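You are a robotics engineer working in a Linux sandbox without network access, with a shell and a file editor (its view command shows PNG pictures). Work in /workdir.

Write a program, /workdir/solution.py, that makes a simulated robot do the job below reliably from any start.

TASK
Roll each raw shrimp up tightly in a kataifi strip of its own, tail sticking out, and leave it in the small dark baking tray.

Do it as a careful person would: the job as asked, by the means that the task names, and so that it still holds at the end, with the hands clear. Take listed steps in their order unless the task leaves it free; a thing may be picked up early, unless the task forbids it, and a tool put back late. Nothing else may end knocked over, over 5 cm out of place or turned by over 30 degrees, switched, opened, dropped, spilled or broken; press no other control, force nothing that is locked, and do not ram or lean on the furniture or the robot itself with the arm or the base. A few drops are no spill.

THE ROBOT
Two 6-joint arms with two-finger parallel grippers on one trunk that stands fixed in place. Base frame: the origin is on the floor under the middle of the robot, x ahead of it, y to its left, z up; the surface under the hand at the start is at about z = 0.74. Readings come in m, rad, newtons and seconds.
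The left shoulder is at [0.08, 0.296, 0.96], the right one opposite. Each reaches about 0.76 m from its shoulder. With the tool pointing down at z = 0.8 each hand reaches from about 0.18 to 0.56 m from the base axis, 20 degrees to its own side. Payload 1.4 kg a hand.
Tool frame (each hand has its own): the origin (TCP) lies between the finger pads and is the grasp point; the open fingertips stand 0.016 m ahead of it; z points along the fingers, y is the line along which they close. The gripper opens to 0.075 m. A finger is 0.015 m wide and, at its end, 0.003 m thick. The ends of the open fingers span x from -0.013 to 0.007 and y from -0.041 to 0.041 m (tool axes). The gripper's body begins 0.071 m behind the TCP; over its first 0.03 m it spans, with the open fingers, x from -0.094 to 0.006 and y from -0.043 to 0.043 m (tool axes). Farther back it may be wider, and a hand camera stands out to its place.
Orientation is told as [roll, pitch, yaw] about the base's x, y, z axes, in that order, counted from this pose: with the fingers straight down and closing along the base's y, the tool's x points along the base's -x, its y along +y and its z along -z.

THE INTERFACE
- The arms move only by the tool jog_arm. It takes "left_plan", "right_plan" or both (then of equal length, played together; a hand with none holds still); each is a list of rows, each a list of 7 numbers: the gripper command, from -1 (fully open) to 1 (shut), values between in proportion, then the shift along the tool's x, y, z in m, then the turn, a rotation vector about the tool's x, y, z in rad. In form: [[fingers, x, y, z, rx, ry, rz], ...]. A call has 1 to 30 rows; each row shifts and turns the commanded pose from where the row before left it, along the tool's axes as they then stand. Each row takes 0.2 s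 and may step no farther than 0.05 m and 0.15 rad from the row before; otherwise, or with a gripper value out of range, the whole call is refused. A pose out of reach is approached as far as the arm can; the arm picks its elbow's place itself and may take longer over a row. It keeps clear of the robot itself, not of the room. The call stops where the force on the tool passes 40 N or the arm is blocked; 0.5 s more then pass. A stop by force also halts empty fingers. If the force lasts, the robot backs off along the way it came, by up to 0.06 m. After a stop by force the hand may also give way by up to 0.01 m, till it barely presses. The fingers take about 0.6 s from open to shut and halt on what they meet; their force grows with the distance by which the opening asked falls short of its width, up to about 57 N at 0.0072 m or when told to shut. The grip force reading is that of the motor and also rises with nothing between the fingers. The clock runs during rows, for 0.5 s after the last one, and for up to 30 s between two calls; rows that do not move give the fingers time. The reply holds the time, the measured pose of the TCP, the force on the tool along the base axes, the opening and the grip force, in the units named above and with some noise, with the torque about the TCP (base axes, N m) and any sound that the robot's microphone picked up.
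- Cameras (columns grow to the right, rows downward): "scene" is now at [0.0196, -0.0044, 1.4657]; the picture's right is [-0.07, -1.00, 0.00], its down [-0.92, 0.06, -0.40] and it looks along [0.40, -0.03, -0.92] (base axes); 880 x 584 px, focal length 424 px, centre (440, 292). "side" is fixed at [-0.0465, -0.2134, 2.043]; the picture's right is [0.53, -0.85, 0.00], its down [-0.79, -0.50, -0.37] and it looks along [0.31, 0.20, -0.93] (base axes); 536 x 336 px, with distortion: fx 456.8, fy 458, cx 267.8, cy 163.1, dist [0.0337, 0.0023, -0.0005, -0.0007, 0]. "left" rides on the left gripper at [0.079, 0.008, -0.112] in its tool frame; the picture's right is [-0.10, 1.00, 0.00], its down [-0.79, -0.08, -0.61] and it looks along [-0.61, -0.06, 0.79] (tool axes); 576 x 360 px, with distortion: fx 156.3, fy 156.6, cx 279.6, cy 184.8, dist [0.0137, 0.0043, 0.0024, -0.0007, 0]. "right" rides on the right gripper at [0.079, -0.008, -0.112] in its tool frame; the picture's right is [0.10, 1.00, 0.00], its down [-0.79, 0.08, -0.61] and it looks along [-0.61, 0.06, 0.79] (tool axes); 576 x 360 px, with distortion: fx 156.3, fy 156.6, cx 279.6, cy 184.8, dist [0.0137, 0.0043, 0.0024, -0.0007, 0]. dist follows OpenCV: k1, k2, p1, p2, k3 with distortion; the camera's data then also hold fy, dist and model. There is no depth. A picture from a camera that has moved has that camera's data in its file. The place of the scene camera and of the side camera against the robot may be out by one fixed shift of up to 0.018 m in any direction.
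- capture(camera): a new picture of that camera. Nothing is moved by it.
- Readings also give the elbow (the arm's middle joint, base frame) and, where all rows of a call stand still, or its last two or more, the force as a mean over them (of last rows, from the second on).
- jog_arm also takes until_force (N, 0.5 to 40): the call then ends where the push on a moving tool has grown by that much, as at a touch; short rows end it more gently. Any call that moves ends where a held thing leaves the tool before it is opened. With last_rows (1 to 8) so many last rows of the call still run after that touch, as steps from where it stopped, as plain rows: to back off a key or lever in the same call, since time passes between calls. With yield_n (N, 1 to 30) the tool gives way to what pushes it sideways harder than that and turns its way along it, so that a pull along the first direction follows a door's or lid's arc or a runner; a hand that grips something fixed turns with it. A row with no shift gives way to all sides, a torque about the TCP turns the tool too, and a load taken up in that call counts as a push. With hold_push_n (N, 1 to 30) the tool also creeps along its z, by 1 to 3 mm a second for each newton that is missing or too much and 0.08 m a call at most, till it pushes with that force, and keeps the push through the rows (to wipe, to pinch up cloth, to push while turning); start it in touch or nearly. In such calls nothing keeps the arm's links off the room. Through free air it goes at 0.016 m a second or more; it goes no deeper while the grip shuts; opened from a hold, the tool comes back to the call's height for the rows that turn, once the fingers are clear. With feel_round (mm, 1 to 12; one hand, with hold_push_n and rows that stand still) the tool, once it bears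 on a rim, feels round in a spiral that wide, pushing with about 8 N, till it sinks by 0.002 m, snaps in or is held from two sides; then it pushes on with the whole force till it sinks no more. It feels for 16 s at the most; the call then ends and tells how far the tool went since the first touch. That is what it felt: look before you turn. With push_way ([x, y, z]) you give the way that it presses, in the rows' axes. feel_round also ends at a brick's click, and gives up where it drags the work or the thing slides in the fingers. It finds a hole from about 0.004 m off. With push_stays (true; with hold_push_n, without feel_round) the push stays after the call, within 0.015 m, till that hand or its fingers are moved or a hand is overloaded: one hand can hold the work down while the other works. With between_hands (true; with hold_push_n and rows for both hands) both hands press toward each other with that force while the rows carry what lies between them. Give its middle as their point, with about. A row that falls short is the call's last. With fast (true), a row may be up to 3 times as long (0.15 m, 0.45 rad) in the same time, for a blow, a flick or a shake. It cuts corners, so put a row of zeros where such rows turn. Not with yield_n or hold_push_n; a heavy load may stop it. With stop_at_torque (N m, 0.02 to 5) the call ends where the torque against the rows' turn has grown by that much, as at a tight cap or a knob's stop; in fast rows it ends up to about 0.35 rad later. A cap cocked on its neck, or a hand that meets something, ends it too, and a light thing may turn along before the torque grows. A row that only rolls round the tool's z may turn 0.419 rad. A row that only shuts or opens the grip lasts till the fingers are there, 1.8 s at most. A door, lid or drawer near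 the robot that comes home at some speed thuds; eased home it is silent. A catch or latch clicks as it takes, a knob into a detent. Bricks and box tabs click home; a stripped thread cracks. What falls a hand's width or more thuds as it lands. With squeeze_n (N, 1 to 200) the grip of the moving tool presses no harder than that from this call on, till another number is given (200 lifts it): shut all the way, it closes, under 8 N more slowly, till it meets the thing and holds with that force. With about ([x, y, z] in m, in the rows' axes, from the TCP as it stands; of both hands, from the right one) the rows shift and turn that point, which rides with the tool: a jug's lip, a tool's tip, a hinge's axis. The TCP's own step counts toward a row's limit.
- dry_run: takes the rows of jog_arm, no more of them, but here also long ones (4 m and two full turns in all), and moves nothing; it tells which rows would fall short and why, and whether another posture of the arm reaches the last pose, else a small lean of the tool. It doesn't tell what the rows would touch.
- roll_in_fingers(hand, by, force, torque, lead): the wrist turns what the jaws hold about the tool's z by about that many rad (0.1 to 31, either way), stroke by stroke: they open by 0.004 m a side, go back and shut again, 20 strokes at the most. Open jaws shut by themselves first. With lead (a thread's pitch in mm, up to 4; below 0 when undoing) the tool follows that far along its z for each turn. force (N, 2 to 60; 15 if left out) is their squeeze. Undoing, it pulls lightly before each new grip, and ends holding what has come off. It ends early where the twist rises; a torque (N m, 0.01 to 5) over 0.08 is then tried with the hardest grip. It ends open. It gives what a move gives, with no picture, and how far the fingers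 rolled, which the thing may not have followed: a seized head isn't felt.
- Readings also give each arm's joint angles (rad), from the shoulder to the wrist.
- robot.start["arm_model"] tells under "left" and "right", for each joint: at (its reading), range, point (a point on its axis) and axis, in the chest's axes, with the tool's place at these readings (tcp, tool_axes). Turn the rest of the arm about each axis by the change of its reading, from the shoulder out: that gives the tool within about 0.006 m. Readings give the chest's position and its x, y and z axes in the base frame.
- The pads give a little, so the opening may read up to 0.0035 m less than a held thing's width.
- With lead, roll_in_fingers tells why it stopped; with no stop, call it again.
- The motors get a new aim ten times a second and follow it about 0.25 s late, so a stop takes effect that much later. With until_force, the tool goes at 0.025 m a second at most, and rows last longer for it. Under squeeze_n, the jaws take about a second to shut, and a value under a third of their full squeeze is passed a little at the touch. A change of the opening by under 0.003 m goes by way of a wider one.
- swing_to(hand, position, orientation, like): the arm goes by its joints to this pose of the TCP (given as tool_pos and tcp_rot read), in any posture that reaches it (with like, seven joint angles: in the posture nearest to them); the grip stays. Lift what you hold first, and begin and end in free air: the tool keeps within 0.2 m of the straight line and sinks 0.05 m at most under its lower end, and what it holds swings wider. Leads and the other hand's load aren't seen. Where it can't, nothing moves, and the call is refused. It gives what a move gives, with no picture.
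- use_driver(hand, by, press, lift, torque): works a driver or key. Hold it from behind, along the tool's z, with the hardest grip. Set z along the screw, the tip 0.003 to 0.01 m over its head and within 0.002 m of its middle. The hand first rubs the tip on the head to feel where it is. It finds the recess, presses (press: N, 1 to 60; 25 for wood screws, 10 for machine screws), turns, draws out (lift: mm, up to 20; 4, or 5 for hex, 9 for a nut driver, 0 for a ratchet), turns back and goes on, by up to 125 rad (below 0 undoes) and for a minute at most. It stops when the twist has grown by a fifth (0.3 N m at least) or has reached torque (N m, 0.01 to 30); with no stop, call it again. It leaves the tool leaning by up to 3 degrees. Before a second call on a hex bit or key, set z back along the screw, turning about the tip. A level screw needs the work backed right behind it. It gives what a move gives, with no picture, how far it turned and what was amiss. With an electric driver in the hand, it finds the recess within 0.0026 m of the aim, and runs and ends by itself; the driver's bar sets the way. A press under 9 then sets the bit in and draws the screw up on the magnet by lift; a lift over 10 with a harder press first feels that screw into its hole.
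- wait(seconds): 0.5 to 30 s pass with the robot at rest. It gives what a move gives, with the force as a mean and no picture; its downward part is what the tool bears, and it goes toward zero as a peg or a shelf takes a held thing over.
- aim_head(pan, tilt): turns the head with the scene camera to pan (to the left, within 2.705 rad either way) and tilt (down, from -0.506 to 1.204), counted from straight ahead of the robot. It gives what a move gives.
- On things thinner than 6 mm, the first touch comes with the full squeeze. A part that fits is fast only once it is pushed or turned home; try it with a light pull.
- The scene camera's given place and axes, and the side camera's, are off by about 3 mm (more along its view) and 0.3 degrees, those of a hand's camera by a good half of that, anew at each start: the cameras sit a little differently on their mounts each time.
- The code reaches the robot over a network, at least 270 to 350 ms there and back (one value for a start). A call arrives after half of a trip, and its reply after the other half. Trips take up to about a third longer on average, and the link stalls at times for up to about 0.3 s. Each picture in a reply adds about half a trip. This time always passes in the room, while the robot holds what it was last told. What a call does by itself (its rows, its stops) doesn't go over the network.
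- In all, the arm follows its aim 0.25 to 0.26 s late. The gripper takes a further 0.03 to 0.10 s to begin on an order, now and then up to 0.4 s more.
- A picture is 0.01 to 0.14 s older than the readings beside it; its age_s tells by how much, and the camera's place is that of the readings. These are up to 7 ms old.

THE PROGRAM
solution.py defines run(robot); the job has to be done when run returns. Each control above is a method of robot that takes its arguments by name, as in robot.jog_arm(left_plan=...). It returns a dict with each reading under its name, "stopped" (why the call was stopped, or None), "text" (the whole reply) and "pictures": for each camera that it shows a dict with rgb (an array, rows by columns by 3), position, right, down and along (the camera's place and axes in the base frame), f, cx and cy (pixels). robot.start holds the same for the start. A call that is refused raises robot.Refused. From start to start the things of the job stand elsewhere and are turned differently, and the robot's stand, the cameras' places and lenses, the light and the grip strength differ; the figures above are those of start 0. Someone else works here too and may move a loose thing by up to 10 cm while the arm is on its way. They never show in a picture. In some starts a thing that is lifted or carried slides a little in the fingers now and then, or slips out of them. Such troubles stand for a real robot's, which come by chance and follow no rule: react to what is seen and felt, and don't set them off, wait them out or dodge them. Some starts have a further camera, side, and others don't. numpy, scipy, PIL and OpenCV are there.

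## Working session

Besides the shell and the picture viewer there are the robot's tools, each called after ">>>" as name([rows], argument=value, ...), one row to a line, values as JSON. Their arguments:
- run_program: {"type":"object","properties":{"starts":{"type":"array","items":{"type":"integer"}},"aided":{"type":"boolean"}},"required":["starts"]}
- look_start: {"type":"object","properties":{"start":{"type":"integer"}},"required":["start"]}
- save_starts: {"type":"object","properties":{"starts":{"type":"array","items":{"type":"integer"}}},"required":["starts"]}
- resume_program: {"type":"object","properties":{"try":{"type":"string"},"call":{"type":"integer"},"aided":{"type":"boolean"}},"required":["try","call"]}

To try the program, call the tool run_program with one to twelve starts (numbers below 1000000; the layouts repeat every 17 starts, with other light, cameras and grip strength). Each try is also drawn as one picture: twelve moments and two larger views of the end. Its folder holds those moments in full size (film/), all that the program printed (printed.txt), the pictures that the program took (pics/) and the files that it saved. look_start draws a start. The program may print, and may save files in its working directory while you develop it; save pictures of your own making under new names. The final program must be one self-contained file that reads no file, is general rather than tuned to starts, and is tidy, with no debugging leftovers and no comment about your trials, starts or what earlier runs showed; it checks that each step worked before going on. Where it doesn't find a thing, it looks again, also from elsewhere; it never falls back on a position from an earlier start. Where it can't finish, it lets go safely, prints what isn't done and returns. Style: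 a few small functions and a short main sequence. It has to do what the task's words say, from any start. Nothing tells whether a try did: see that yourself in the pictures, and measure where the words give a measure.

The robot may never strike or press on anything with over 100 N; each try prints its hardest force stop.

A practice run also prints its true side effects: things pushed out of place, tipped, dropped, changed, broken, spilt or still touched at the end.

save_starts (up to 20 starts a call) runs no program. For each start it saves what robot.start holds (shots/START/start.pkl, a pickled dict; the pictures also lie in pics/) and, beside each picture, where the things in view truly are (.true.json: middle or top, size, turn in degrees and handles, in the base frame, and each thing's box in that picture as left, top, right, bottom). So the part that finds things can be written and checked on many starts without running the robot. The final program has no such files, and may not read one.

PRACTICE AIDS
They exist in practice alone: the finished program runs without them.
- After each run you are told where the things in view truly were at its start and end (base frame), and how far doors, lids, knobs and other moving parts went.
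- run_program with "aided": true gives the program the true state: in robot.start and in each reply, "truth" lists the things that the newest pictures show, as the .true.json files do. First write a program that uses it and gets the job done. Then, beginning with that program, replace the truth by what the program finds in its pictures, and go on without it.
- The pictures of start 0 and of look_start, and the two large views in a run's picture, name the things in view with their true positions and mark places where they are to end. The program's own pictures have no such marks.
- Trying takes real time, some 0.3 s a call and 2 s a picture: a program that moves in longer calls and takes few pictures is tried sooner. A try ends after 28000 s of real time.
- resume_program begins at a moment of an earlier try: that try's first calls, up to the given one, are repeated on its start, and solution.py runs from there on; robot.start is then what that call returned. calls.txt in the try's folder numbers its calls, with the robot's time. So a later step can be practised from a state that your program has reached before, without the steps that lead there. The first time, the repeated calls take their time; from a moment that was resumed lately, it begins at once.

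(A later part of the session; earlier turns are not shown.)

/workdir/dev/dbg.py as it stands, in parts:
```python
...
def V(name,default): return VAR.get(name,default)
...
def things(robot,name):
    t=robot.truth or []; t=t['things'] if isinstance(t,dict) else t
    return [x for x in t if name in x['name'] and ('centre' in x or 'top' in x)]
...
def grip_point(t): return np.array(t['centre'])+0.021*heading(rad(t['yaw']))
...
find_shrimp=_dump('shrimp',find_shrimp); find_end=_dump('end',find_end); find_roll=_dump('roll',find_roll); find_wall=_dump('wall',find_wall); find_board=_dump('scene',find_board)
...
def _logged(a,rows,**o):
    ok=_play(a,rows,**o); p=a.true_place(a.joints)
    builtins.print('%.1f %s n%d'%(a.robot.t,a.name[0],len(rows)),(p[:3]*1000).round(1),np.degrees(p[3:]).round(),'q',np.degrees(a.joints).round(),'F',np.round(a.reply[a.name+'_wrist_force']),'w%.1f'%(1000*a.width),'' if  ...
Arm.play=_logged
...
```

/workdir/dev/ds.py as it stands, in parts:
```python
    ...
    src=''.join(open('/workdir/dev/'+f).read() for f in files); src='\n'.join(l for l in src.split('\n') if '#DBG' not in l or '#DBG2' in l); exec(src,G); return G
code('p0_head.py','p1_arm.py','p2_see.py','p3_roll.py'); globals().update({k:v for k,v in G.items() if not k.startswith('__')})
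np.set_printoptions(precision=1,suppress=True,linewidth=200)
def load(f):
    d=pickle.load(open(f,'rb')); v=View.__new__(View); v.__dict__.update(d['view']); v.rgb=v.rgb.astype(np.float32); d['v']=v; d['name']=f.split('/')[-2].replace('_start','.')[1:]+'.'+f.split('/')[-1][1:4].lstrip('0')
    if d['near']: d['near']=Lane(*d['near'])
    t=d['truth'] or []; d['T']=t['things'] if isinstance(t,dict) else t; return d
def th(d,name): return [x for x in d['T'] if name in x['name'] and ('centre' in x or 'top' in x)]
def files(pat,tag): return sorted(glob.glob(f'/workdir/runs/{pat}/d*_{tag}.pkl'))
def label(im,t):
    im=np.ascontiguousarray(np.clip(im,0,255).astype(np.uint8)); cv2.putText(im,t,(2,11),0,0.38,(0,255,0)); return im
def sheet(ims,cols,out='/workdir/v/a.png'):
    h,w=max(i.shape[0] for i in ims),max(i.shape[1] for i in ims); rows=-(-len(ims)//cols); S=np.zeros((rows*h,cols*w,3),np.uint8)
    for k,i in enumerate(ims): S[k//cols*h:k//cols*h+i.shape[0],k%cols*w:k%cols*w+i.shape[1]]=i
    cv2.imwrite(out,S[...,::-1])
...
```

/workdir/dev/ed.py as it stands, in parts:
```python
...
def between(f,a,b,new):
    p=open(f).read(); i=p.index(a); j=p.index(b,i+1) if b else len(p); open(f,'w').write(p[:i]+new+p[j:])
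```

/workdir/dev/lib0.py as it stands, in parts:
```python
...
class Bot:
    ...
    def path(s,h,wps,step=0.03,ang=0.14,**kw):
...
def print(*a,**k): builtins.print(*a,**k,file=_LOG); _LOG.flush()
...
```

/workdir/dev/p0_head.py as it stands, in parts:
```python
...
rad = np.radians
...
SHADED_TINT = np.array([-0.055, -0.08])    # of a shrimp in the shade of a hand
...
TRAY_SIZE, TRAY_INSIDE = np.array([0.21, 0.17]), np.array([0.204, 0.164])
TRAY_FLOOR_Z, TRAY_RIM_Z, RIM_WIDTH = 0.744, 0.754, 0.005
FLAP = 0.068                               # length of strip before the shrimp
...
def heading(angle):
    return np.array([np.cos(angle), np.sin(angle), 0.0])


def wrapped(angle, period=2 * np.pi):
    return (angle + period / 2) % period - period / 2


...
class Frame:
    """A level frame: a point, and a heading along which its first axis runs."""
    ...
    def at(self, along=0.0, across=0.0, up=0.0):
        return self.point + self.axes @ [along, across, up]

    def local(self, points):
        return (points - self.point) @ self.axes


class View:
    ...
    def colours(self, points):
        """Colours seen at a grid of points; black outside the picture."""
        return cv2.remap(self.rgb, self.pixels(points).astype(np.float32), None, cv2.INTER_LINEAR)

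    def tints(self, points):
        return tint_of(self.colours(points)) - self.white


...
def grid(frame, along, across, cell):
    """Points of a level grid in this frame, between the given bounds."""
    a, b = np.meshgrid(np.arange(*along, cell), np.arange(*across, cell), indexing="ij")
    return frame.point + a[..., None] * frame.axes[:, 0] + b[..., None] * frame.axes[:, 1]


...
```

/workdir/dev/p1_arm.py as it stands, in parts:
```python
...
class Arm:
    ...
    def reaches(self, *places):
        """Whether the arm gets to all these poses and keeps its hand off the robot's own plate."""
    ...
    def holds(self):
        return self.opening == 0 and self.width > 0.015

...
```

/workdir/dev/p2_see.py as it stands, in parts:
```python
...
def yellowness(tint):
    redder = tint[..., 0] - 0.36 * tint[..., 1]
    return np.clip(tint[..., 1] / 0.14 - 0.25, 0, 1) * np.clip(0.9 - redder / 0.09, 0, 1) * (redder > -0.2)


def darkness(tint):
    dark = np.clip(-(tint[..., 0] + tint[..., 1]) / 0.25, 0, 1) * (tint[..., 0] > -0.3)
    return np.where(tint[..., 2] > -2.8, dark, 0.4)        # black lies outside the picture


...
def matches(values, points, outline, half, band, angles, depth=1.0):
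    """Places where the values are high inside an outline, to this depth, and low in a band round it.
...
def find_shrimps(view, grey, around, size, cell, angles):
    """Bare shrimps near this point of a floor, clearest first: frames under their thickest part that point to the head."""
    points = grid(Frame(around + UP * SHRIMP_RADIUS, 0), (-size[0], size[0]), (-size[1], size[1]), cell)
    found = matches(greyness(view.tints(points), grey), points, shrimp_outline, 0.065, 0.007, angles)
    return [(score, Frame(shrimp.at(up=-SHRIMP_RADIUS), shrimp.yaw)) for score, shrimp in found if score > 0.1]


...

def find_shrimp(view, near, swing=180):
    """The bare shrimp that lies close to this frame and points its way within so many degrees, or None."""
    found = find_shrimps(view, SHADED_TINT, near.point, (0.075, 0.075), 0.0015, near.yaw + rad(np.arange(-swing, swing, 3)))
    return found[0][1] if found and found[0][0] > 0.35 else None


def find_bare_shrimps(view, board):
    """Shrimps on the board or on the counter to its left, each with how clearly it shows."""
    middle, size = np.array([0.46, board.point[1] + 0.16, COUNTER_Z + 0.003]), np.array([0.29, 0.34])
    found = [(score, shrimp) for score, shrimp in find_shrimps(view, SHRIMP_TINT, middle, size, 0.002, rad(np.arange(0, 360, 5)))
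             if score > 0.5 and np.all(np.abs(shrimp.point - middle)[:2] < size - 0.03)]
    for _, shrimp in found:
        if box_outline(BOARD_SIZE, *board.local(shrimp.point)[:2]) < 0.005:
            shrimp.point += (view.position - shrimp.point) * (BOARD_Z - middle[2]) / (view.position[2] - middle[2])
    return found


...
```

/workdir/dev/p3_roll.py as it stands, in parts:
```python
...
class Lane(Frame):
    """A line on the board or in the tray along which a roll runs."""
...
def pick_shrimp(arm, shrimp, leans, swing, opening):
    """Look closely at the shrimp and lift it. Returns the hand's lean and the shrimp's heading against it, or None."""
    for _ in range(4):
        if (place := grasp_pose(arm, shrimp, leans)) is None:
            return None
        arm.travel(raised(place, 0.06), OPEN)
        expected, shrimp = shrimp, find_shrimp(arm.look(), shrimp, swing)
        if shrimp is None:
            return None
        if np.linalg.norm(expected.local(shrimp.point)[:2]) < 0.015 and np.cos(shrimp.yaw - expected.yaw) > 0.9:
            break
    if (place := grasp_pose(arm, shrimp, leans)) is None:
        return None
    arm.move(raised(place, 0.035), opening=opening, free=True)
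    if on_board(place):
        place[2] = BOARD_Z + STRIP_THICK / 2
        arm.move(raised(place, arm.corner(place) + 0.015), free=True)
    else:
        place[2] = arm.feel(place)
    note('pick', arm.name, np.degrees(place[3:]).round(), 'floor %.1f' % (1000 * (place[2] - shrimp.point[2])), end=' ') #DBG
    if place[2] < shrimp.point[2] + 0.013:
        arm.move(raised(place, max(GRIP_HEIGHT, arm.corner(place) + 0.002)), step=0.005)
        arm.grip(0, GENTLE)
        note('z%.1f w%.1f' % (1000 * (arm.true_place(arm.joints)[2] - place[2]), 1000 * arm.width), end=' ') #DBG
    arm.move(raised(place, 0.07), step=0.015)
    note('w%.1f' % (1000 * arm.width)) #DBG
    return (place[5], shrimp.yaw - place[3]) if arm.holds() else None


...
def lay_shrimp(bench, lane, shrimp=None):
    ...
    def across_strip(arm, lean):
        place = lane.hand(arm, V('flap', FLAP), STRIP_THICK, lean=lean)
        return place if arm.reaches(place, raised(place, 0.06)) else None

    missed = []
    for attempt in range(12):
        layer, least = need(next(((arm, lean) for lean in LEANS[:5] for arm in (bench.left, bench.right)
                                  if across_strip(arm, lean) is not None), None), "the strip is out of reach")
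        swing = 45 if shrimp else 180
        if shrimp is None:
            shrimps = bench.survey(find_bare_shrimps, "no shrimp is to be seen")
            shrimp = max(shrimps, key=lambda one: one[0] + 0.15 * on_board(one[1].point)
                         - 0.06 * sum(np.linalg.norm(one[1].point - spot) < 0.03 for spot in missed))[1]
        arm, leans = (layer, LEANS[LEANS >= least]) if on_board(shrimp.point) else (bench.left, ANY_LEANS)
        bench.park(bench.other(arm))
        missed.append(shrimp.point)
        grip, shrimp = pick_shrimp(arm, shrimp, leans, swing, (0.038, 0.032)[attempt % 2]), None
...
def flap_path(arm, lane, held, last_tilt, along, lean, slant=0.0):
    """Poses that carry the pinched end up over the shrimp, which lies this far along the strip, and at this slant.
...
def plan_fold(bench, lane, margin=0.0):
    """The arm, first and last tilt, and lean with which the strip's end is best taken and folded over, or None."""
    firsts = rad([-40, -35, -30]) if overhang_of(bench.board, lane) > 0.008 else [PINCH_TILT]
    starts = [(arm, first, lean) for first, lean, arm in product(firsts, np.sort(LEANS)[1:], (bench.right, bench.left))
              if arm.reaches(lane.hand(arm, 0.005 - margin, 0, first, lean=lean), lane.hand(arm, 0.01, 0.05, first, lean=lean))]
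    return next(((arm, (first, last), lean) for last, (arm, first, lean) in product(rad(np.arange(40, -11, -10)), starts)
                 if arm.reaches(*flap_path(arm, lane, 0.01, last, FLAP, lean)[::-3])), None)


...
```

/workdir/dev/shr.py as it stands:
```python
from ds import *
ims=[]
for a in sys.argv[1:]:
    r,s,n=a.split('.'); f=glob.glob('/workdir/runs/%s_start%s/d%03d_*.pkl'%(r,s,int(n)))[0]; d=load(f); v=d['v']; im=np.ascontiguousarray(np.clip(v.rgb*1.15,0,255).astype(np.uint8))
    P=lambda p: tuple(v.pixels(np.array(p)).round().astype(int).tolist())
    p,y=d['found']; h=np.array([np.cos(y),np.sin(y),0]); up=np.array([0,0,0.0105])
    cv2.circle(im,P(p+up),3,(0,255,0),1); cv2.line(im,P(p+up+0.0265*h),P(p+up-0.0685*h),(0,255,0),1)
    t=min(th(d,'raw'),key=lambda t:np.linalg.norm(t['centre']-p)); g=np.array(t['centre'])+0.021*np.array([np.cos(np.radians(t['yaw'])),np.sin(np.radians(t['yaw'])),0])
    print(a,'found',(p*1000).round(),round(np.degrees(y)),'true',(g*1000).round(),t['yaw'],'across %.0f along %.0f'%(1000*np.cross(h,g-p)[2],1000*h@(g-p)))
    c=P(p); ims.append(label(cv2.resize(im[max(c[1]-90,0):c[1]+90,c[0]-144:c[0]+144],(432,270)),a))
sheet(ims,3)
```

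View /workdir/v/a.png

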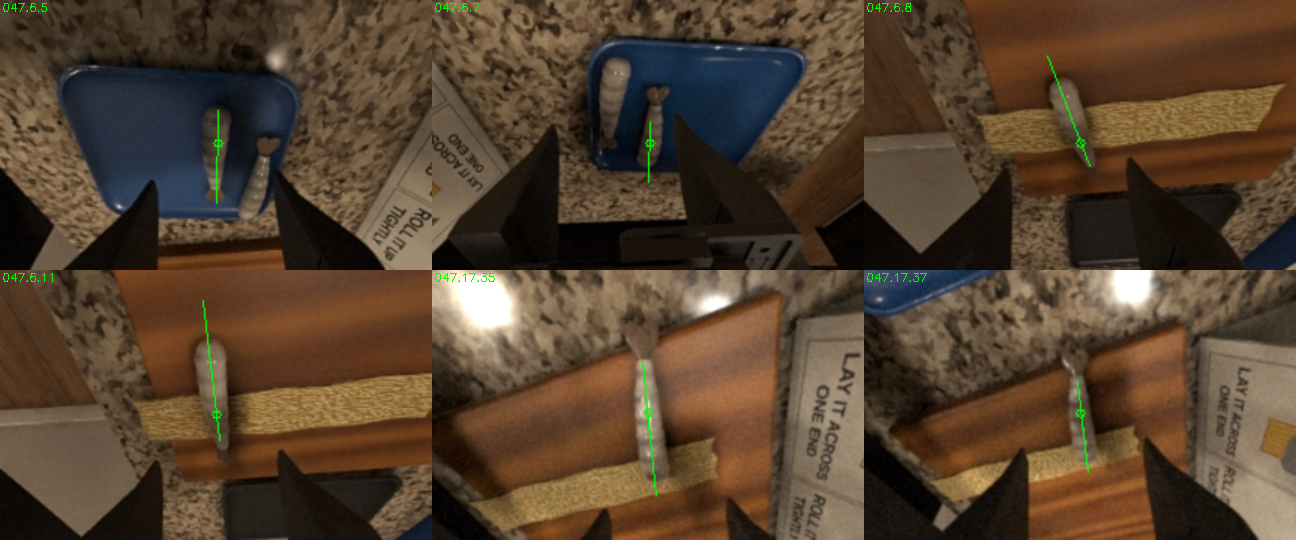

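```bash
cd /workdir/dev; cat > flip2.py <<'E'
from ds import *
from multiprocessing import Pool
def one(f):
    d=load(f); v=d['v']
    if not d['found'] or not th(d,'raw'): return None
    p,y=d['found']; t=min(th(d,'raw'),key=lambda t:np.linalg.norm(t['centre']-p))
    if np.linalg.norm((t['centre']-p)[:2])>0.045: return None
    ty=rad(t['yaw']); y=y if np.cos(y-ty)>0 else y+np.pi
    s=[]
    for k in (0,np.pi):
        r=find_shrimps(v,SHADED_TINT,p,(0.075,0.075),0.0015,y+k+rad(np.arange(-9,10,3)))
        r=[x for x in r if abs(np.cross(heading(y),x[1].point-p)[2])<0.01]
        s.append(r[0][0] if r else 0)
    c=Frame(p,y).local(v.position)
    return d['name'],p[2]>0.757,s[0],s[1],c[0],c[2],np.cos(d['found'][1]-ty)>0
if __name__=='__main__':
    fs=[f for r in ('040','041','042','047') for f in files(r+'_*','shrimp')]
    R=[r for r in Pool(8).map(one,fs) if r]
    for board in (0,1):
        for headnear in (0,1):
            S=[r for r in R if r[1]==board and (r[4]>0)==headnear]; m=np.array([r[2]-r[3] for r in S])
            print('board',board,'camera at head side',headnear,len(S),'margin pct',np.percentile(m,[0,2,10,50,90]).round(2).tolist(),'wrong',[(r[0],round(r[2],2),round(r[3],2)) for r in S if r[2]-r[3]<0.015])
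E
nproc; time python3 flip2.py
```

```text
2
board 0 camera at head side 0 57 margin pct [-0.05, -0.03, 0.03, 0.07, 0.12] wrong [('47.9.39', np.float32(0.64), np.float32(0.69)), ('47.9.40', np.float32(0.61), np.float32(0.66))]
board 0 camera at head side 1 29 margin pct [0.02, 0.03, 0.04, 0.09, 0.12] wrong []
board 1 camera at head side 0 169 margin pct [-0.0, 0.01, 0.03, 0.06, 0.1] wrong [('40.65.34', np.float32(0.7), np.float32(0.68)), ('41.36.7', np.float32(0.61), np.float32(0.6)), ('47.13.10', np.float32(0.59), np.float32(0.59)), ('47.13.20', np.float32(0.65), np.float32(0.65)), ('47.13.21', np.float32(0.58), np.float32(0.58)), ('47.13.23', np.float32(0.55), np.float32(0.55)), ('47.13.24', np.float32(0.58), np.float32(0.57))]
board 1 camera at head side 1 78 margin pct [0.0, 0.0, 0.01, 0.08, 0.12] wrong [('40.51.11', np.float32(0.56), np.float32(0.56)), ('40.51.36', np.float32(0.59), np.float32(0.58)), ('40.51.42', np.float32(0.54), np.float32(0.54)), ('40.65.11', np.float32(0.57), np.float32(0.56)), ('40.67.8', np.float32(0.55), np.float32(0.55)), ('41.0.11', np.float32(0.51), np.float32(0.51)), ('41.17.8', np.float32(0.58), np.float32(0.57)), ('42.0.11', np.float32(0.49), np.float32(0.49)), ('42.17.8', np.float32(0.57), np.float32(0.56)), ('47.17.8', np.float32(0.55), np.float32(0.54)), ('47.24.12', np.float32(0.53), np.float32(0.52))]
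real	0m4.799s
user	0m8.976s
sys	0m0.195s
```

```bash
cd /workdir/dev; cat > /tmp/q.py <<'E'
import sys; sys.path.insert(0,'/workdir/dev')
from ds import *
for s,ns in ((6,(4,5,6,7)),(17,(34,35))):
  for n in ns:
    d=load(glob.glob('/workdir/runs/047_start%d/d%03d_*'%(s,n))[0]); v=d['v']
    print(s,n,d['args'],'near',d['near'].point*1000,round(np.degrees(d['near'].yaw)),'found',d['found'][0]*1000,round(np.degrees(d['found'][1])),'cam',v.position*1000,[((np.array(t['centre'])*1000),t['yaw']) for t in th(d,'raw')])
    for k in (0,np.pi):
        r=find_shrimps(v,SHADED_TINT,d['near'].point,(0.075,0.075),0.0015,d['found'][1]+k+rad(np.arange(-9,10,3))); print('    ',[(round(float(a),3),(b.point*1000)[:2],round(np.degrees(b.yaw))) for a,b in r[:2]])
E
python3 /tmp/q.py
```

```text
6 4 [180] near [464.  173.4 743. ] 260 found [426.5 240.9 743. ] 272 cam [489.7 273.  914.7] [(array([428., 214., 755.]), 86.0), (array([466., 187., 755.]), -100.0)]
     [(0.696, array([426.5, 240.9]), 272), (0.648, array([461. , 174.9]), 263)]
     [(0.672, array([426.5, 246.9]), 449), (0.607, array([464. , 200.4]), 443)]
6 5 [180] near [426.5 240.9 743. ] 272 found [428.  242.4 743. ] 446 cam [429.3 345.3 914.2] [(array([428., 214., 755.]), 86.0), (array([466., 187., 755.]), -100.0)]
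     [(0.532, array([428. , 242.4]), 446), (0.517, array([461. , 179.4]), 452)]
     [(0.512, array([423.5, 216.9]), 623), (0.507, array([461. , 165.9]), 626)]
6 6 [180] near [428.  242.4 743. ] 446 found [459.5 171.9 743. ] 452 cam [412.1 140.7 914. ] [(array([428., 214., 755.]), 86.0), (array([466., 187., 755.]), -100.0)]
     [(0.527, array([459.5, 171.9]), 452), (0.453, array([426.5, 245.4]), 446)]
     [(0.519, array([459.5, 167.4]), 626), (0.437, array([423.5, 218.4]), 623)]
6 7 [180] near [459.5 171.9 743. ] 452 found [426.5 236.4 743. ] 272 cam [454.2  68.4 914.5] [(array([428., 214., 755.]), 86.0), (array([466., 187., 755.]), -100.0)]
     [(0.646, array([426.5, 236.4]), 272), (0.609, array([461. , 174.9]), 263)]
     [(0.625, array([426.5, 245.4]), 449), (0.591, array([462.5, 200.4]), 443)]
17 34 [180] near [528.  264.9 743. ] 155 found [523.5 269.4 743. ] 152 cam [439.  307.9 910.7] [(array([ 317., -302.,  763.]), 176.0), (array([541., 251., 750.]), 156.0)]
     [(0.648, array([523.5, 269.4]), 152), (0.278, array([570. , 194.4]), 161)]
     [(0.58, array([546. , 257.4]), 332), (0.276, array([598.5, 189.9]), 341)]
17 35 [45] near [365.6 102.  764. ] 89 found [359.6 145.5 764. ] 86 cam [376.2 205.2 935.8] [(array([ 317., -302.,  763.]), 176.0), (array([349., 138., 770.]), -93.0)]
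     [(0.621, array([359.6, 145.5]), 86)]
     [(0.697, array([358.1, 120. ]), 266)]
```

```bash
cd /workdir/dev; python3 shr.py 047.20.26 047.20.28 047.20.30; python3 - <<'E'
import json,glob
for t in json.load(open(glob.glob('/workdir/shots/3/pics/*scene*.true.json')[0]))['things']:
    if any(k in t['name'] for k in ('dish','leaflet','raw')): print({k:v for k,v in t.items() if k!='box'})
E
```

```text
047.20.26 found [377. 332. 743.] 95 true [374. 335. 755.] 96.0 across 3 along 3
047.20.28 found [377. 333. 743.] 95 true [374. 335. 755.] 95.0 across 3 along 2
047.20.30 found [377. 332. 743.] 95 true [374. 335. 755.] 96.0 across 3 along 3
{'name': 'straightened raw shrimp', 'centre': [0.261, 0.316, 0.755], 'size': [0.095, 0.023, 0.02], 'yaw': 139.0, 'tilt': 0, 'foot_top_z': [0.745, 0.765]}
{'name': 'straightened raw shrimp', 'centre': [0.376, 0.314, 0.755], 'size': [0.095, 0.023, 0.02], 'yaw': 96.0, 'tilt': 0, 'foot_top_z': [0.745, 0.766]}
{'name': 'blue shrimp dish', 'centre': [0.304, 0.334, 0.746], 'size': [0.15, 0.17, 0.012], 'yaw': -88.0, 'tilt': 0, 'foot_top_z': [0.74, 0.752]}
{'name': 'recipe leaflet', 'centre': [0.666, 0.046, 0.873], 'size': [0.42, 0.193, 0.265], 'yaw': -91.0, 'tilt': 0, 'foot_top_z': [0.74, 1.005]}
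```

View /workdir/v/a.png

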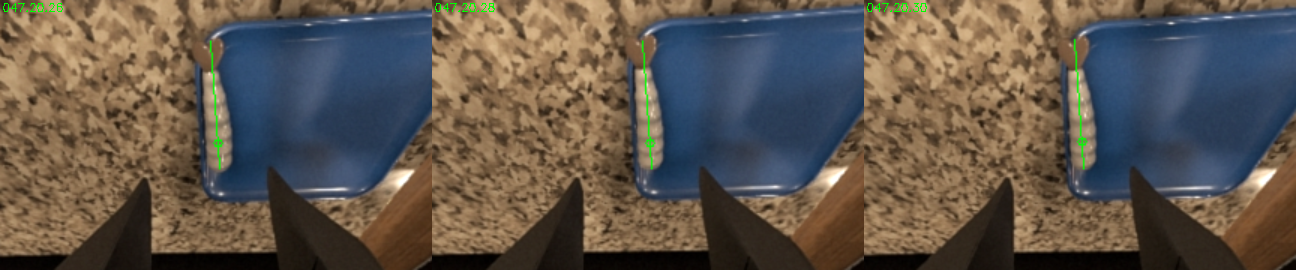

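```bash
cd /workdir/runs; ls 047_start17/pics | wc -l; ls 047_start17/pics | sed -n 1,8p | tr '\n' ' '; awk '$2>345 && $2<385' 047_start17/calls.txt | tr '\n' ';'; python3 -c "
import pickle;print(pickle.load(open('047_start17/d028_shrimp.pkl','rb'))['t'])"; for d in 0[34]*_start{0,17,34,51}; do grep -H "^pick left \[-[67].\.\|^pick left \[1[01].\." $d/log.txt 2>/dev/null| cut -c1-100; done
```

```text
202
000_left.json 000_left.png 000_right.json 000_right.png 000_scene.json 000_scene.png 000_side.json 000_side.png 186 348.4 s jog_arm;187 348.7 s capture;188 349.2 s capture;189 351.3 s jog_arm;190 352.9 s jog_arm;191 354.4 s jog_arm;192 355.9 s jog_arm;193 357.3 s jog_arm;194 358.8 s jog_arm;195 360.3 s jog_arm;196 361.7 s jog_arm;197 363.2 s jog_arm;198 364.7 s jog_arm;199 366.1 s jog_arm;200 367.5 s jog_arm;201 369.2 s jog_arm;202 372.4 s jog_arm;203 374.7 s jog_arm;204 376.6 s jog_arm;205 380.0 s jog_arm;206 381.4 s aim_head;207 381.7 s capture;348.4
038_start17/log.txt:pick left [-75.   0.  10.] floor -5.7 z5.0 w21.0 w21.0
047_start17/log.txt:pick left [-75.   0.  10.] floor -5.9 z6.6 w0.0 w0.0
039_start34/log.txt:pick left [-75.   0.  10.] floor -5.3 z6.9 w21.0 w21.0
040_start51/log.txt:pick left [-78.   0.  10.] floor -5.8 z7.7 w0.0 w0.0
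```

```bash
cd /workdir/dev; cat > /tmp/e.py <<'E'
import sys; sys.path.insert(0,'/workdir/dev'); from ed import *
between('p2_see.py','def find_shrimp(view','def find_bare_shrimps','''def find_shrimp(view, near, swing):
    """The bare shrimp that lies close to this frame, along it within so many degrees, or None. In doubt it points the same way."""
    angles = near.yaw + rad(np.arange(-swing, swing, 3))
    found = [(score - doubt - np.linalg.norm(shrimp.point - near.point), shrimp) for flip, doubt in ((0, 0), (np.pi, 0.02))
             for score, shrimp in find_shrimps(view, SHADED_TINT, near.point, (0.075, 0.075), 0.0015, angles + flip) if score > 0.35]
    return max(found, key=lambda match: match[0])[1] if found else None


''')
sub('p3_roll.py','swing = 45 if shrimp else 180','swing = 45 if shrimp else 90')
sub('p3_roll.py','''    return (place[5], shrimp.yaw - place[3]) if arm.holds() else None
''','''    by_the_tail = arm.width < 0.0185
    return (place[5], shrimp.yaw - place[3] + np.pi * by_the_tail) if arm.holds() else None
''')
sub('p3_roll.py','''    return next(((arm, (first, last), lean) for last, (arm, first, lean) in product(rad(np.arange(40, -11, -10)), starts)
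                 if arm.reaches(*flap_path(arm, lane, 0.01, last, FLAP, lean)[::-3])), None)
''','''    plans = [(arm, (first, last), lean) for arm, first, lean in starts for last in rad(np.arange(40, -11, -10))]
    return next((plan for plan in sorted(plans, key=lambda plan: V('leancost', 1.2) * plan[2] + plan[1][0] - plan[1][1])
                 if plan[0].reaches(*flap_path(plan[0], lane, 0.01, plan[1][1], FLAP, plan[2])[::-3])), None)
''')
sub('dbg.py',"""'w%.1f'%(1000*a.width),'' if ok""","""'w%.1f'%(1000*a.width),*[((grip_point(t)-p[:3])*1000).round() for t in things(a.robot,'raw') if np.linalg.norm(grip_point(t)-p[:3])<0.13],'' if ok""")
E
python3 /tmp/e.py; cat > /tmp/q.py <<'E'
import sys; sys.path.insert(0,'/workdir/dev')
from ds import *
from multiprocessing import Pool
def one(f):
    d=load(f); tr=th(d,'tray')
    if not tr: return None
    wall,middle=d['near'],d['args'][0]; v=d['v']
    centre = Frame(wall.at(TRAY_INSIDE[1] / 2, middle, TRAY_RIM_Z - TRAY_FLOOR_Z), wall.yaw)
    points = grid(centre, (-0.15, 0.15), (-0.17, 0.17), 0.001)
    found = matches(darkness(v.tints(points)), points, partial(box_outline, TRAY_SIZE[::-1] + 0.004), 0.135, 0.005, wall.yaw + rad(np.arange(-10, 10.1, 1)), 0.005)
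    c=np.array(tr[0].get('centre',tr[0].get('top')))
    F=[(float(s),np.linalg.norm((t.point-c)[:2]),np.linalg.norm(t.point-centre.point)) for s,t in found]
    good=max([s for s,e,_ in F if e<0.022],default=0); bad=max([(s,round(dd,3)) for s,e,dd in F if e>0.022 and dd<0.07],default=(0,0))
    return d['name'],good,bad
fs=files('047_*','wall')+files('040_*5*','wall')
R=[r for r in Pool(2).map(one,fs) if r]
print(len(R),'good',np.percentile([r[1] for r in R],[0,2,10,50]).round(2).tolist(),'bad',np.percentile([r[2][0] for r in R],[50,90,98,100]).round(2).tolist())
print([(r[0],round(r[1],2),round(r[2][0],2),r[2][1]) for r in R if r[1]-r[2][0]<0.08 or r[0].startswith('47.24.4')])
E
time python3 /tmp/q.py
```

```text
282 good [0.0, 0.0, 0.19, 0.34] bad [0.13, 0.24, 0.28, 0.31]
[('47.13.30', 0.24, 0.2, np.float64(0.062)), ('47.13.31', 0.27, 0.25, np.float64(0.061)), ('47.13.34', 0.26, 0.21, np.float64(0.048)), ('47.13.36', 0.27, 0.22, np.float64(0.048)), ('47.13.38', 0.33, 0.27, np.float64(0.038)), ('47.13.40', 0.29, 0.23, np.float64(0.044)), ('47.13.42', 0.28, 0.23, np.float64(0.045)), ('47.18.41', 0.29, 0.31, np.float64(0.058)), ('47.19.35', 0.25, 0.2, np.float64(0.053)), ('47.19.36', 0.19, 0.19, np.float64(0.051)), ('47.19.39', 0.16, 0.14, np.float64(0.051)), ('47.19.41', 0.2, 0.15, np.float64(0.067)), ('47.19.43', 0.15, 0.13, np.float64(0.048)), ('47.19.45', 0.19, 0.14, np.float64(0.063)), ('47.19.47', 0.22, 0.18, np.float64(0.065)), ('47.19.49', 0.16, 0.09, np.float64(0.058)), ('47.20.39', 0.26, 0.22, np.float64(0.062)), ('47.20.40', 0.31, 0.25, np.float64(0.057)), ('47.20.43', 0.26, 0.19, np.float64(0.047)), ('47.20.45', 0.29, 0.22, np.float64(0.05)), ('47.20.49', 0.29, 0.21, np.float64(0.047)), ('47.20.51', 0.29, 0.23, np.float64(0.047)), ('47.21.38', 0.31, 0.27, np.float64(0.059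)), ('47.21.39', 0.25, 0.21, np.float64(0.055)), ('47.21.42', 0.21, 0.15, np.float64(0.048)), ('47.21.44', 0.18, 0.15, np.float64(0.065)), ('47.21.46', 0.19, 0.16, np.float64(0.052)), ('47.21.48', 0.19, 0.16, np.float64(0.056)), ('47.24.40', 0.28, 0, 0), ('47.24.41', 0.23, 0.11, np.float64(0.049)), ('47.24.44', 0.17, 0.19, np.float64(0.068)), ('47.24.46', 0.18, 0.19, np.float64(0.068)), ('47.24.48', 0.2, 0.18, np.float64(0.069)), ('47.24.50', 0.23, 0.21, np.float64(0.069)), ('47.24.52', 0.2, 0.13, np.float64(0.043)), ('47.27.35', 0.28, 0.24, np.float64(0.058)), ('47.27.36', 0.3, 0.23, np.float64(0.056)), ('47.27.39', 0.25, 0.19, np.float64(0.046)), ('47.27.41', 0.27, 0.19, np.float64(0.057)), ('47.27.45', 0.26, 0.19, np.float64(0.047)), ('47.5.37', 0.32, 0.25, np.float64(0.06)), ('47.5.38', 0.29, 0.24, np.float64(0.056)), ('47.5.41', 0.24, 0.18, np.float64(0.047)), ('47.5.43', 0.22, 0.17, np.float64(0.046)), ('47.6.44', 0.3, 0.23, np.float64(0.052)), ('47.6.45', 0.21, 0.19, np.float64(0.05)), ('47.6.48', 0.19, 0.18, np.float64(0.045)), ('47.6.50', 0.16, 0.17, np.float64(0.044)), ('47.6.52', 0.19, 0.21, np.float64(0.039)), ('47.6.54', 0.23, 0.21, np.float64(0.038)), ('47.6.56', 0.22, 0.19, np.float64(0.061)), ('47.6.58', 0.27, 0.22, np.float64(0.062)), ('47.6.60', 0.21, 0.21, np.float64(0.033)), ('47.6.62', 0.32, 0.28, np.float64(0.027)), ('47.6.64', 0.21, 0.2, np.float64(0.03)), ('47.6.66', 0, 0.19, np.float64(0.03)), ('47.6.68', 0.29, 0.25, np.float64(0.022)), ('47.6.70', 0.19, 0.13, np.float64(0.066)), ('47.6.72', 0.19, 0.2, np.float64(0.036)), ('47.8.41', 0.34, 0.29, np.float64(0.056)), ('47.8.42', 0.31, 0.25, np.float64(0.057)), ('47.8.45', 0.29, 0.22, np.float64(0.047)), ('47.8.47', 0.28, 0.22, np.float64(0.052)), ('47.8.49', 0.27, 0.21, np.float64(0.05)), ('47.8.51',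 0.28, 0.22, np.float64(0.05)), ('47.8.53', 0.29, 0.23, np.float64(0.036)), ('40.52.40', 0, 0.31, np.float64(0.018)), ('40.52.41', 0.22, 0.23, np.float64(0.062)), ('40.52.50', 0.23, 0.24, np.float64(0.014)), ('40.52.52', 0, 0.24, np.float64(0.012)), ('40.53.38', 0.27, 0.2, np.float64(0.052)), ('40.53.39', 0.22, 0.2, np.float64(0.05)), ('40.53.42', 0.17, 0.15, np.float64(0.052)), ('40.53.44', 0, 0.18, np.float64(0.069)), ('40.53.48', 0.19, 0.12, np.float64(0.045)), ('40.53.50', 0, 0.13, np.float64(0.051)), ('40.56.37', 0.31, 0.25, np.float64(0.059)), ('40.56.38', 0.29, 0.24, np.float64(0.055)), ('40.56.41', 0.25, 0.2, np.float64(0.047)), ('40.56.43', 0.27, 0.22, np.float64(0.049)), ('40.56.45', 0.24, 0.18, np.float64(0.045)), ('40.56.47', 0.25, 0.18, np.float64(0.045)), ('40.57.24', 0.2, 0.19, np.float64(0.05)), ('40.57.25', 0.16, 0.16, np.float64(0.049)), ('40.57.28', 0.13, 0.16, np.float64(0.045)), ('40.57.30', 0.16, 0.17, np.float64(0.063)), ('40.57.32', 0.14, 0.17, np.float64(0.053)), ('40.57.34', 0.13, 0.17, np.float64(0.04)), ('40.57.36', 0.15, 0.18, np.float64(0.046)), ('40.57.38', 0.14, 0.16, np.float64(0.044)), ('40.57.40', 0, 0.16, np.float64(0.028)), ('40.57.42', 0, 0.18, np.float64(0.001)), ('40.57.44', 0, 0.17, np.float64(0.007)), ('40.57.46', 0, 0.17, np.float64(0.004)), ('40.65.40', 0.34, 0.3, np.float64(0.053)), ('40.65.41', 0.31, 0.26, np.float64(0.053)), ('40.65.44', 0.3, 0.23, np.float64(0.051)), ('40.65.46', 0.29, 0.22, np.float64(0.056)), ('40.65.48', 0.28, 0.22, np.float64(0.042)), ('40.65.50', 0.29, 0.24, np.float64(0.041)), ('40.65.52', 0.3, 0.25, np.float64(0.039))]
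real	0m30.005s
user	0m53.802s
sys	0m3.166s
```

```bash
cd /workdir/dev; cat > wallerr.py <<'E'
from ds import *
for run in sys.argv[1:]:
  for dd in sorted(glob.glob(f'/workdir/runs/{run}_start*')):
    out={}
    for f in sorted(glob.glob(dd+'/d*_wall.pkl')):
        d=load(f); tr=th(d,'tray')
        if not tr or not d['found']: continue
        w=Lane(*d['found']); c=w.at(TRAY_INSIDE[1]/2,d['args'][0]); t=tr[0]; e=(c-np.array(t.get('centre',t.get('top'))))@w.axes
        ey=np.degrees(wrapped(w.yaw-rad(t['yaw']),np.pi)); out.setdefault(np.sin(w.yaw)>0,[]).append((f[-12:-9].lstrip('0'),e[0]*1000,e[1]*1000,ey))
    for k,o in out.items():
        m=np.median([x[1:] for x in o],0); bad=['%s:%+.0f,%+.0f,%+.0f'%(x[0],*(x[1:]-m)) for x in o if abs(x[1]-m[0])>3.5 or abs(x[2]-m[1])>8 or abs(x[3]-m[2])>3.5]
        if bad: print(dd.split('/')[-1],'right wall' if k else 'left wall',len(o),m.round(),*bad)
E
python3 wallerr.py 047 042
```

```text
047_start13 left wall 7 [ -4. -10.   1.] 30:+4,-6,-2
047_start18 right wall 7 [-4. -9.  0.] 41:+2,+21,-1 44:-0,+10,+0
047_start19 left wall 8 [1. 2. 1.] 13:-4,+1,-1 18:-11,+0,+0 52:-11,-0,+0
047_start21 left wall 7 [-6. -6. -1.] 46:-4,+4,+1 50:-4,+2,+1
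047_start24 right wall 3 [ -1. -17.   1.] 40:+0,+17,-1 44:-0,-17,+2
047_start6 right wall 15 [ 9.  3. -2.] 52:+4,-1,+0 54:+4,-2,+1 58:-4,+2,+2 60:+2,-33,-1 66:+2,-28,-1
042_start19 left wall 7 [2. 3. 0.] 13:-4,+0,-0 18:-11,-1,-0
042_start2 left wall 7 [ 5. -8.  0.] 14:+4,+1,-0
```

```bash
cd /workdir/dev; cat > wallpic.py <<'E'
from ds import *
ims=[]
for a in sys.argv[1:]:
    r,s,n=a.split('.'); d=load(glob.glob('/workdir/runs/%s_start%s/d%03d_*.pkl'%(r,s,int(n)))[0]); v=d['v']; wall=d['near']
    centre = Frame(wall.at(TRAY_INSIDE[1] / 2, d['args'][0], TRAY_RIM_Z - TRAY_FLOOR_Z), wall.yaw)
    pts = grid(centre, (-0.15, 0.15), (-0.17, 0.17), 0.001); im=np.ascontiguousarray(v.colours(pts)*1.3); dk=np.repeat(darkness(v.tints(pts))[...,None]*255,3,2).astype(np.float32)
    if d['found']:
        w=Lane(*d['found']); c=Frame(w.at(TRAY_INSIDE[1]/2,d['args'][0]),w.yaw)
        P=np.array([centre.local(c.at(*(TRAY_SIZE[::-1]/2+0.002)*sg))[:2]*1000+[150,170] for sg in ((-1,-1),(1,-1),(1,1),(-1,1))])[:,::-1].round().astype(np.int32)
        cv2.polylines(dk,[P],True,(255,0,0),1)
    ims+=[label(im,a),label(dk,'')]
sheet(ims,4)
E
python3 wallpic.py 047.19.18 047.19.20 047.18.41 047.24.44 047.21.46 047.19.43
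```

```text
(no output)
```

View /workdir/v/a.png

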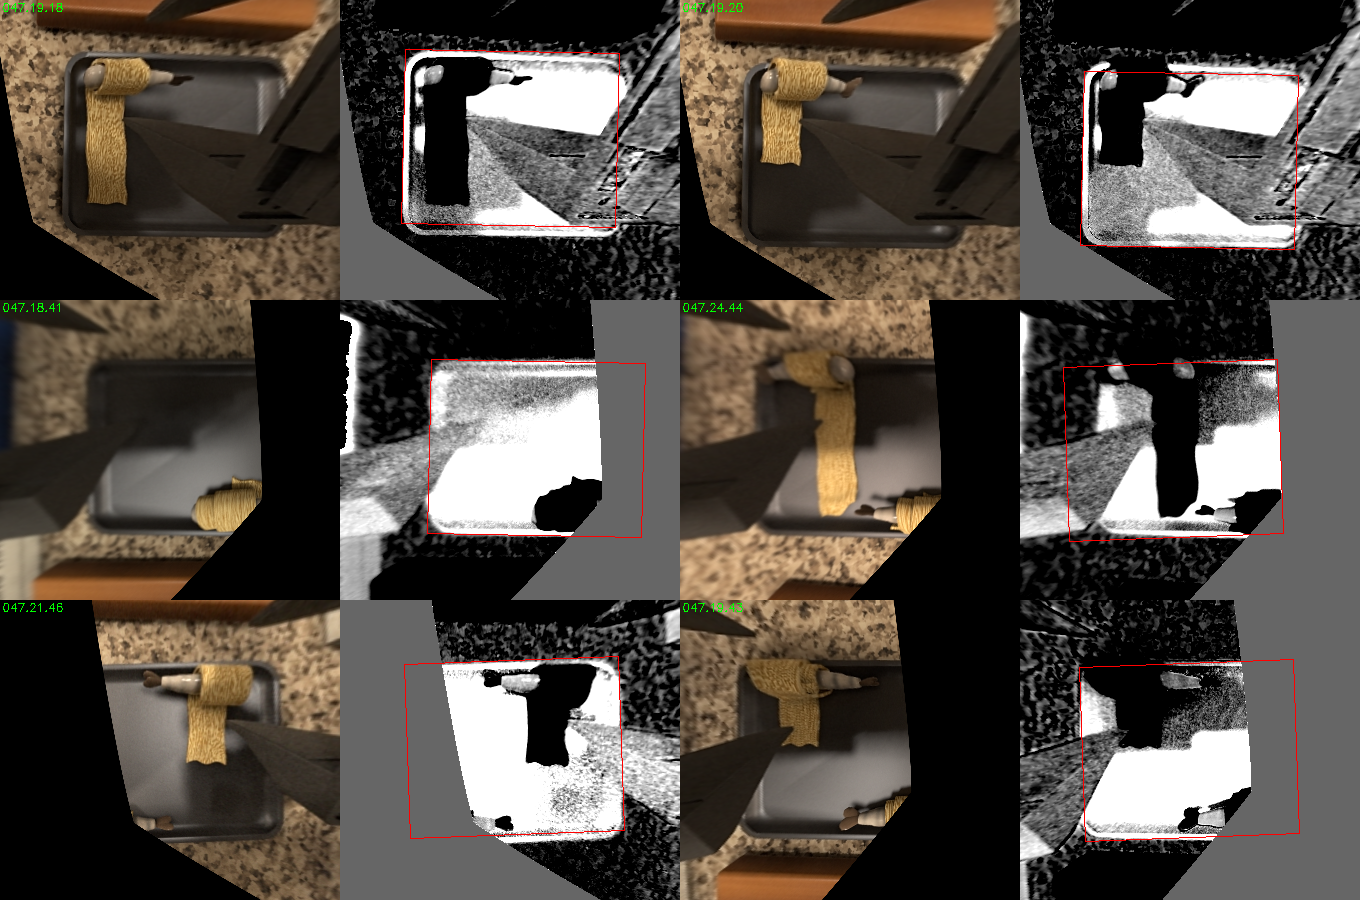

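```bash
cd /workdir/dev; cat > t_wall3.py <<'E'
from ds import *
from multiprocessing import Pool
def feat(t,kind):
    dk=darkness(t)
    if kind>=1:   # tint or low brightness
        dk=np.where(t[...,2]>-2.8,np.maximum(dk,np.clip(-t[...,2]/0.5-1.0,0,1)*(t[...,0]>-0.3)*(t[...,0]<0.1)),0.4)
    if kind in(2,3):
        y=ndimage.binary_opening(ndimage.median_filter(yellowness(t),3)>0.45,iterations=4); dk=np.where(ndimage.binary_dilation(y,iterations=2),0.5,dk)
    if kind==3: dk=np.where(t[...,2]>-2.8,np.minimum(dk*1.6,1),0.5)
    if kind==4: dk=np.where(t[...,2]>-2.8,np.minimum(dk*1.6,1),0.5)
    return dk
VARS=[(0,0.005,0.005),(0,0.012,0.008),(1,0.005,0.005),(1,0.012,0.008),(2,0.008,0.008),(3,0.008,0.008),(4,0.008,0.008),(4,0.015,0.01)]
def one(f):
    d=load(f); tr=th(d,'tray')
    if not tr: return None
    wall,middle=d['near'],d['args'][0]; v=d['v']
    centre = Frame(wall.at(TRAY_INSIDE[1] / 2, middle, TRAY_RIM_Z - TRAY_FLOOR_Z), wall.yaw)
    points = grid(centre, (-0.15, 0.15), (-0.17, 0.17), 0.001); t=v.tints(points); c=np.array(tr[0].get('centre',tr[0].get('top'))); out=[]
    for kind,depth,band in VARS:
        found = matches(feat(t,kind), points, partial(box_outline, TRAY_SIZE[::-1] + 0.004), 0.135, band, wall.yaw + rad(np.arange(-8, 8.1, 1)), depth)
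        F=[(float(s),t_) for s,t_ in found if np.linalg.norm(t_.point-centre.point)<0.05]
        if not F: out.append((0,99,99,99)); continue
        s,b=F[0]; e=(b.at(0,-middle)-(c+Frame(c,wall.yaw+wrapped(rad(tr[0]['yaw'])-wall.yaw,np.pi)).axes@[0,-middle,0]))@wall.axes
        out.append((s,e[0]*1000,e[1]*1000,np.degrees(wrapped(b.yaw-rad(tr[0]['yaw']),np.pi))))
    return (f.split('/')[-2],np.sin(wall.yaw)>0),d['name'],np.array(out)
if __name__=='__main__':
    R=[r for r in Pool(2).map(one,files('047_*','wall')+files('040_*5[2-7]','wall')) if r]; pickle.dump(R,open('/tmp/R.pk','wb'))
    for k,var in enumerate(VARS):
        E=[]
        for key in {r[0] for r in R}:
            A=np.array([r[2][k] for r in R if r[0]==key]); A[:,1:]-=np.median(A[:,1:],0); E.append(A)
        E=np.vstack(E); a=np.abs(E)
        print(var,'score min/2%%/50%% %.2f %.2f %.2f'%tuple(np.percentile(E[:,0],[0,2,50])),'along >3: %d >6: %d'%((a[:,1]>3).sum(),(a[:,1]>6).sum()),'across >8: %d'%(a[:,2]>8).sum(),'yaw>3: %d'%(a[:,3]>3).sum(),len(E),'bias vs first %.1f'%np.median([r[2][k][1]-r[2][0][1] for r in R]))
E
time python3 t_wall3.py
```

```text
(0, 0.005, 0.005) score min/2%/50% 0.00 0.12 0.32 along >3: 18 >6: 8 across >8: 25 yaw>3: 9 244 bias vs first 0.0
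(0, 0.012, 0.008) score min/2%/50% 0.13 0.17 0.34 along >3: 25 >6: 18 across >8: 24 yaw>3: 13 244 bias vs first 0.0
(1, 0.005, 0.005) score min/2%/50% 0.00 0.16 0.32 along >3: 27 >6: 8 across >8: 28 yaw>3: 4 244 bias vs first 0.0
(1, 0.012, 0.008) score min/2%/50% 0.19 0.21 0.39 along >3: 20 >6: 7 across >8: 28 yaw>3: 9 244 bias vs first 0.0
(2, 0.008, 0.008) score min/2%/50% 0.00 0.20 0.39 along >3: 19 >6: 7 across >8: 28 yaw>3: 7 244 bias vs first 0.0
(3, 0.008, 0.008) score min/2%/50% 0.00 0.18 0.36 along >3: 31 >6: 15 across >8: 35 yaw>3: 15 244 bias vs first -0.0
(4, 0.008, 0.008) score min/2%/50% 0.16 0.18 0.34 along >3: 38 >6: 10 across >8: 27 yaw>3: 9 244 bias vs first 0.0
(4, 0.015, 0.01) score min/2%/50% 0.19 0.21 0.38 along >3: 35 >6: 17 across >8: 23 yaw>3: 21 244 bias vs first 0.0
real	2m32.920s
user	4m35.872s
sys	0m14.733s
```

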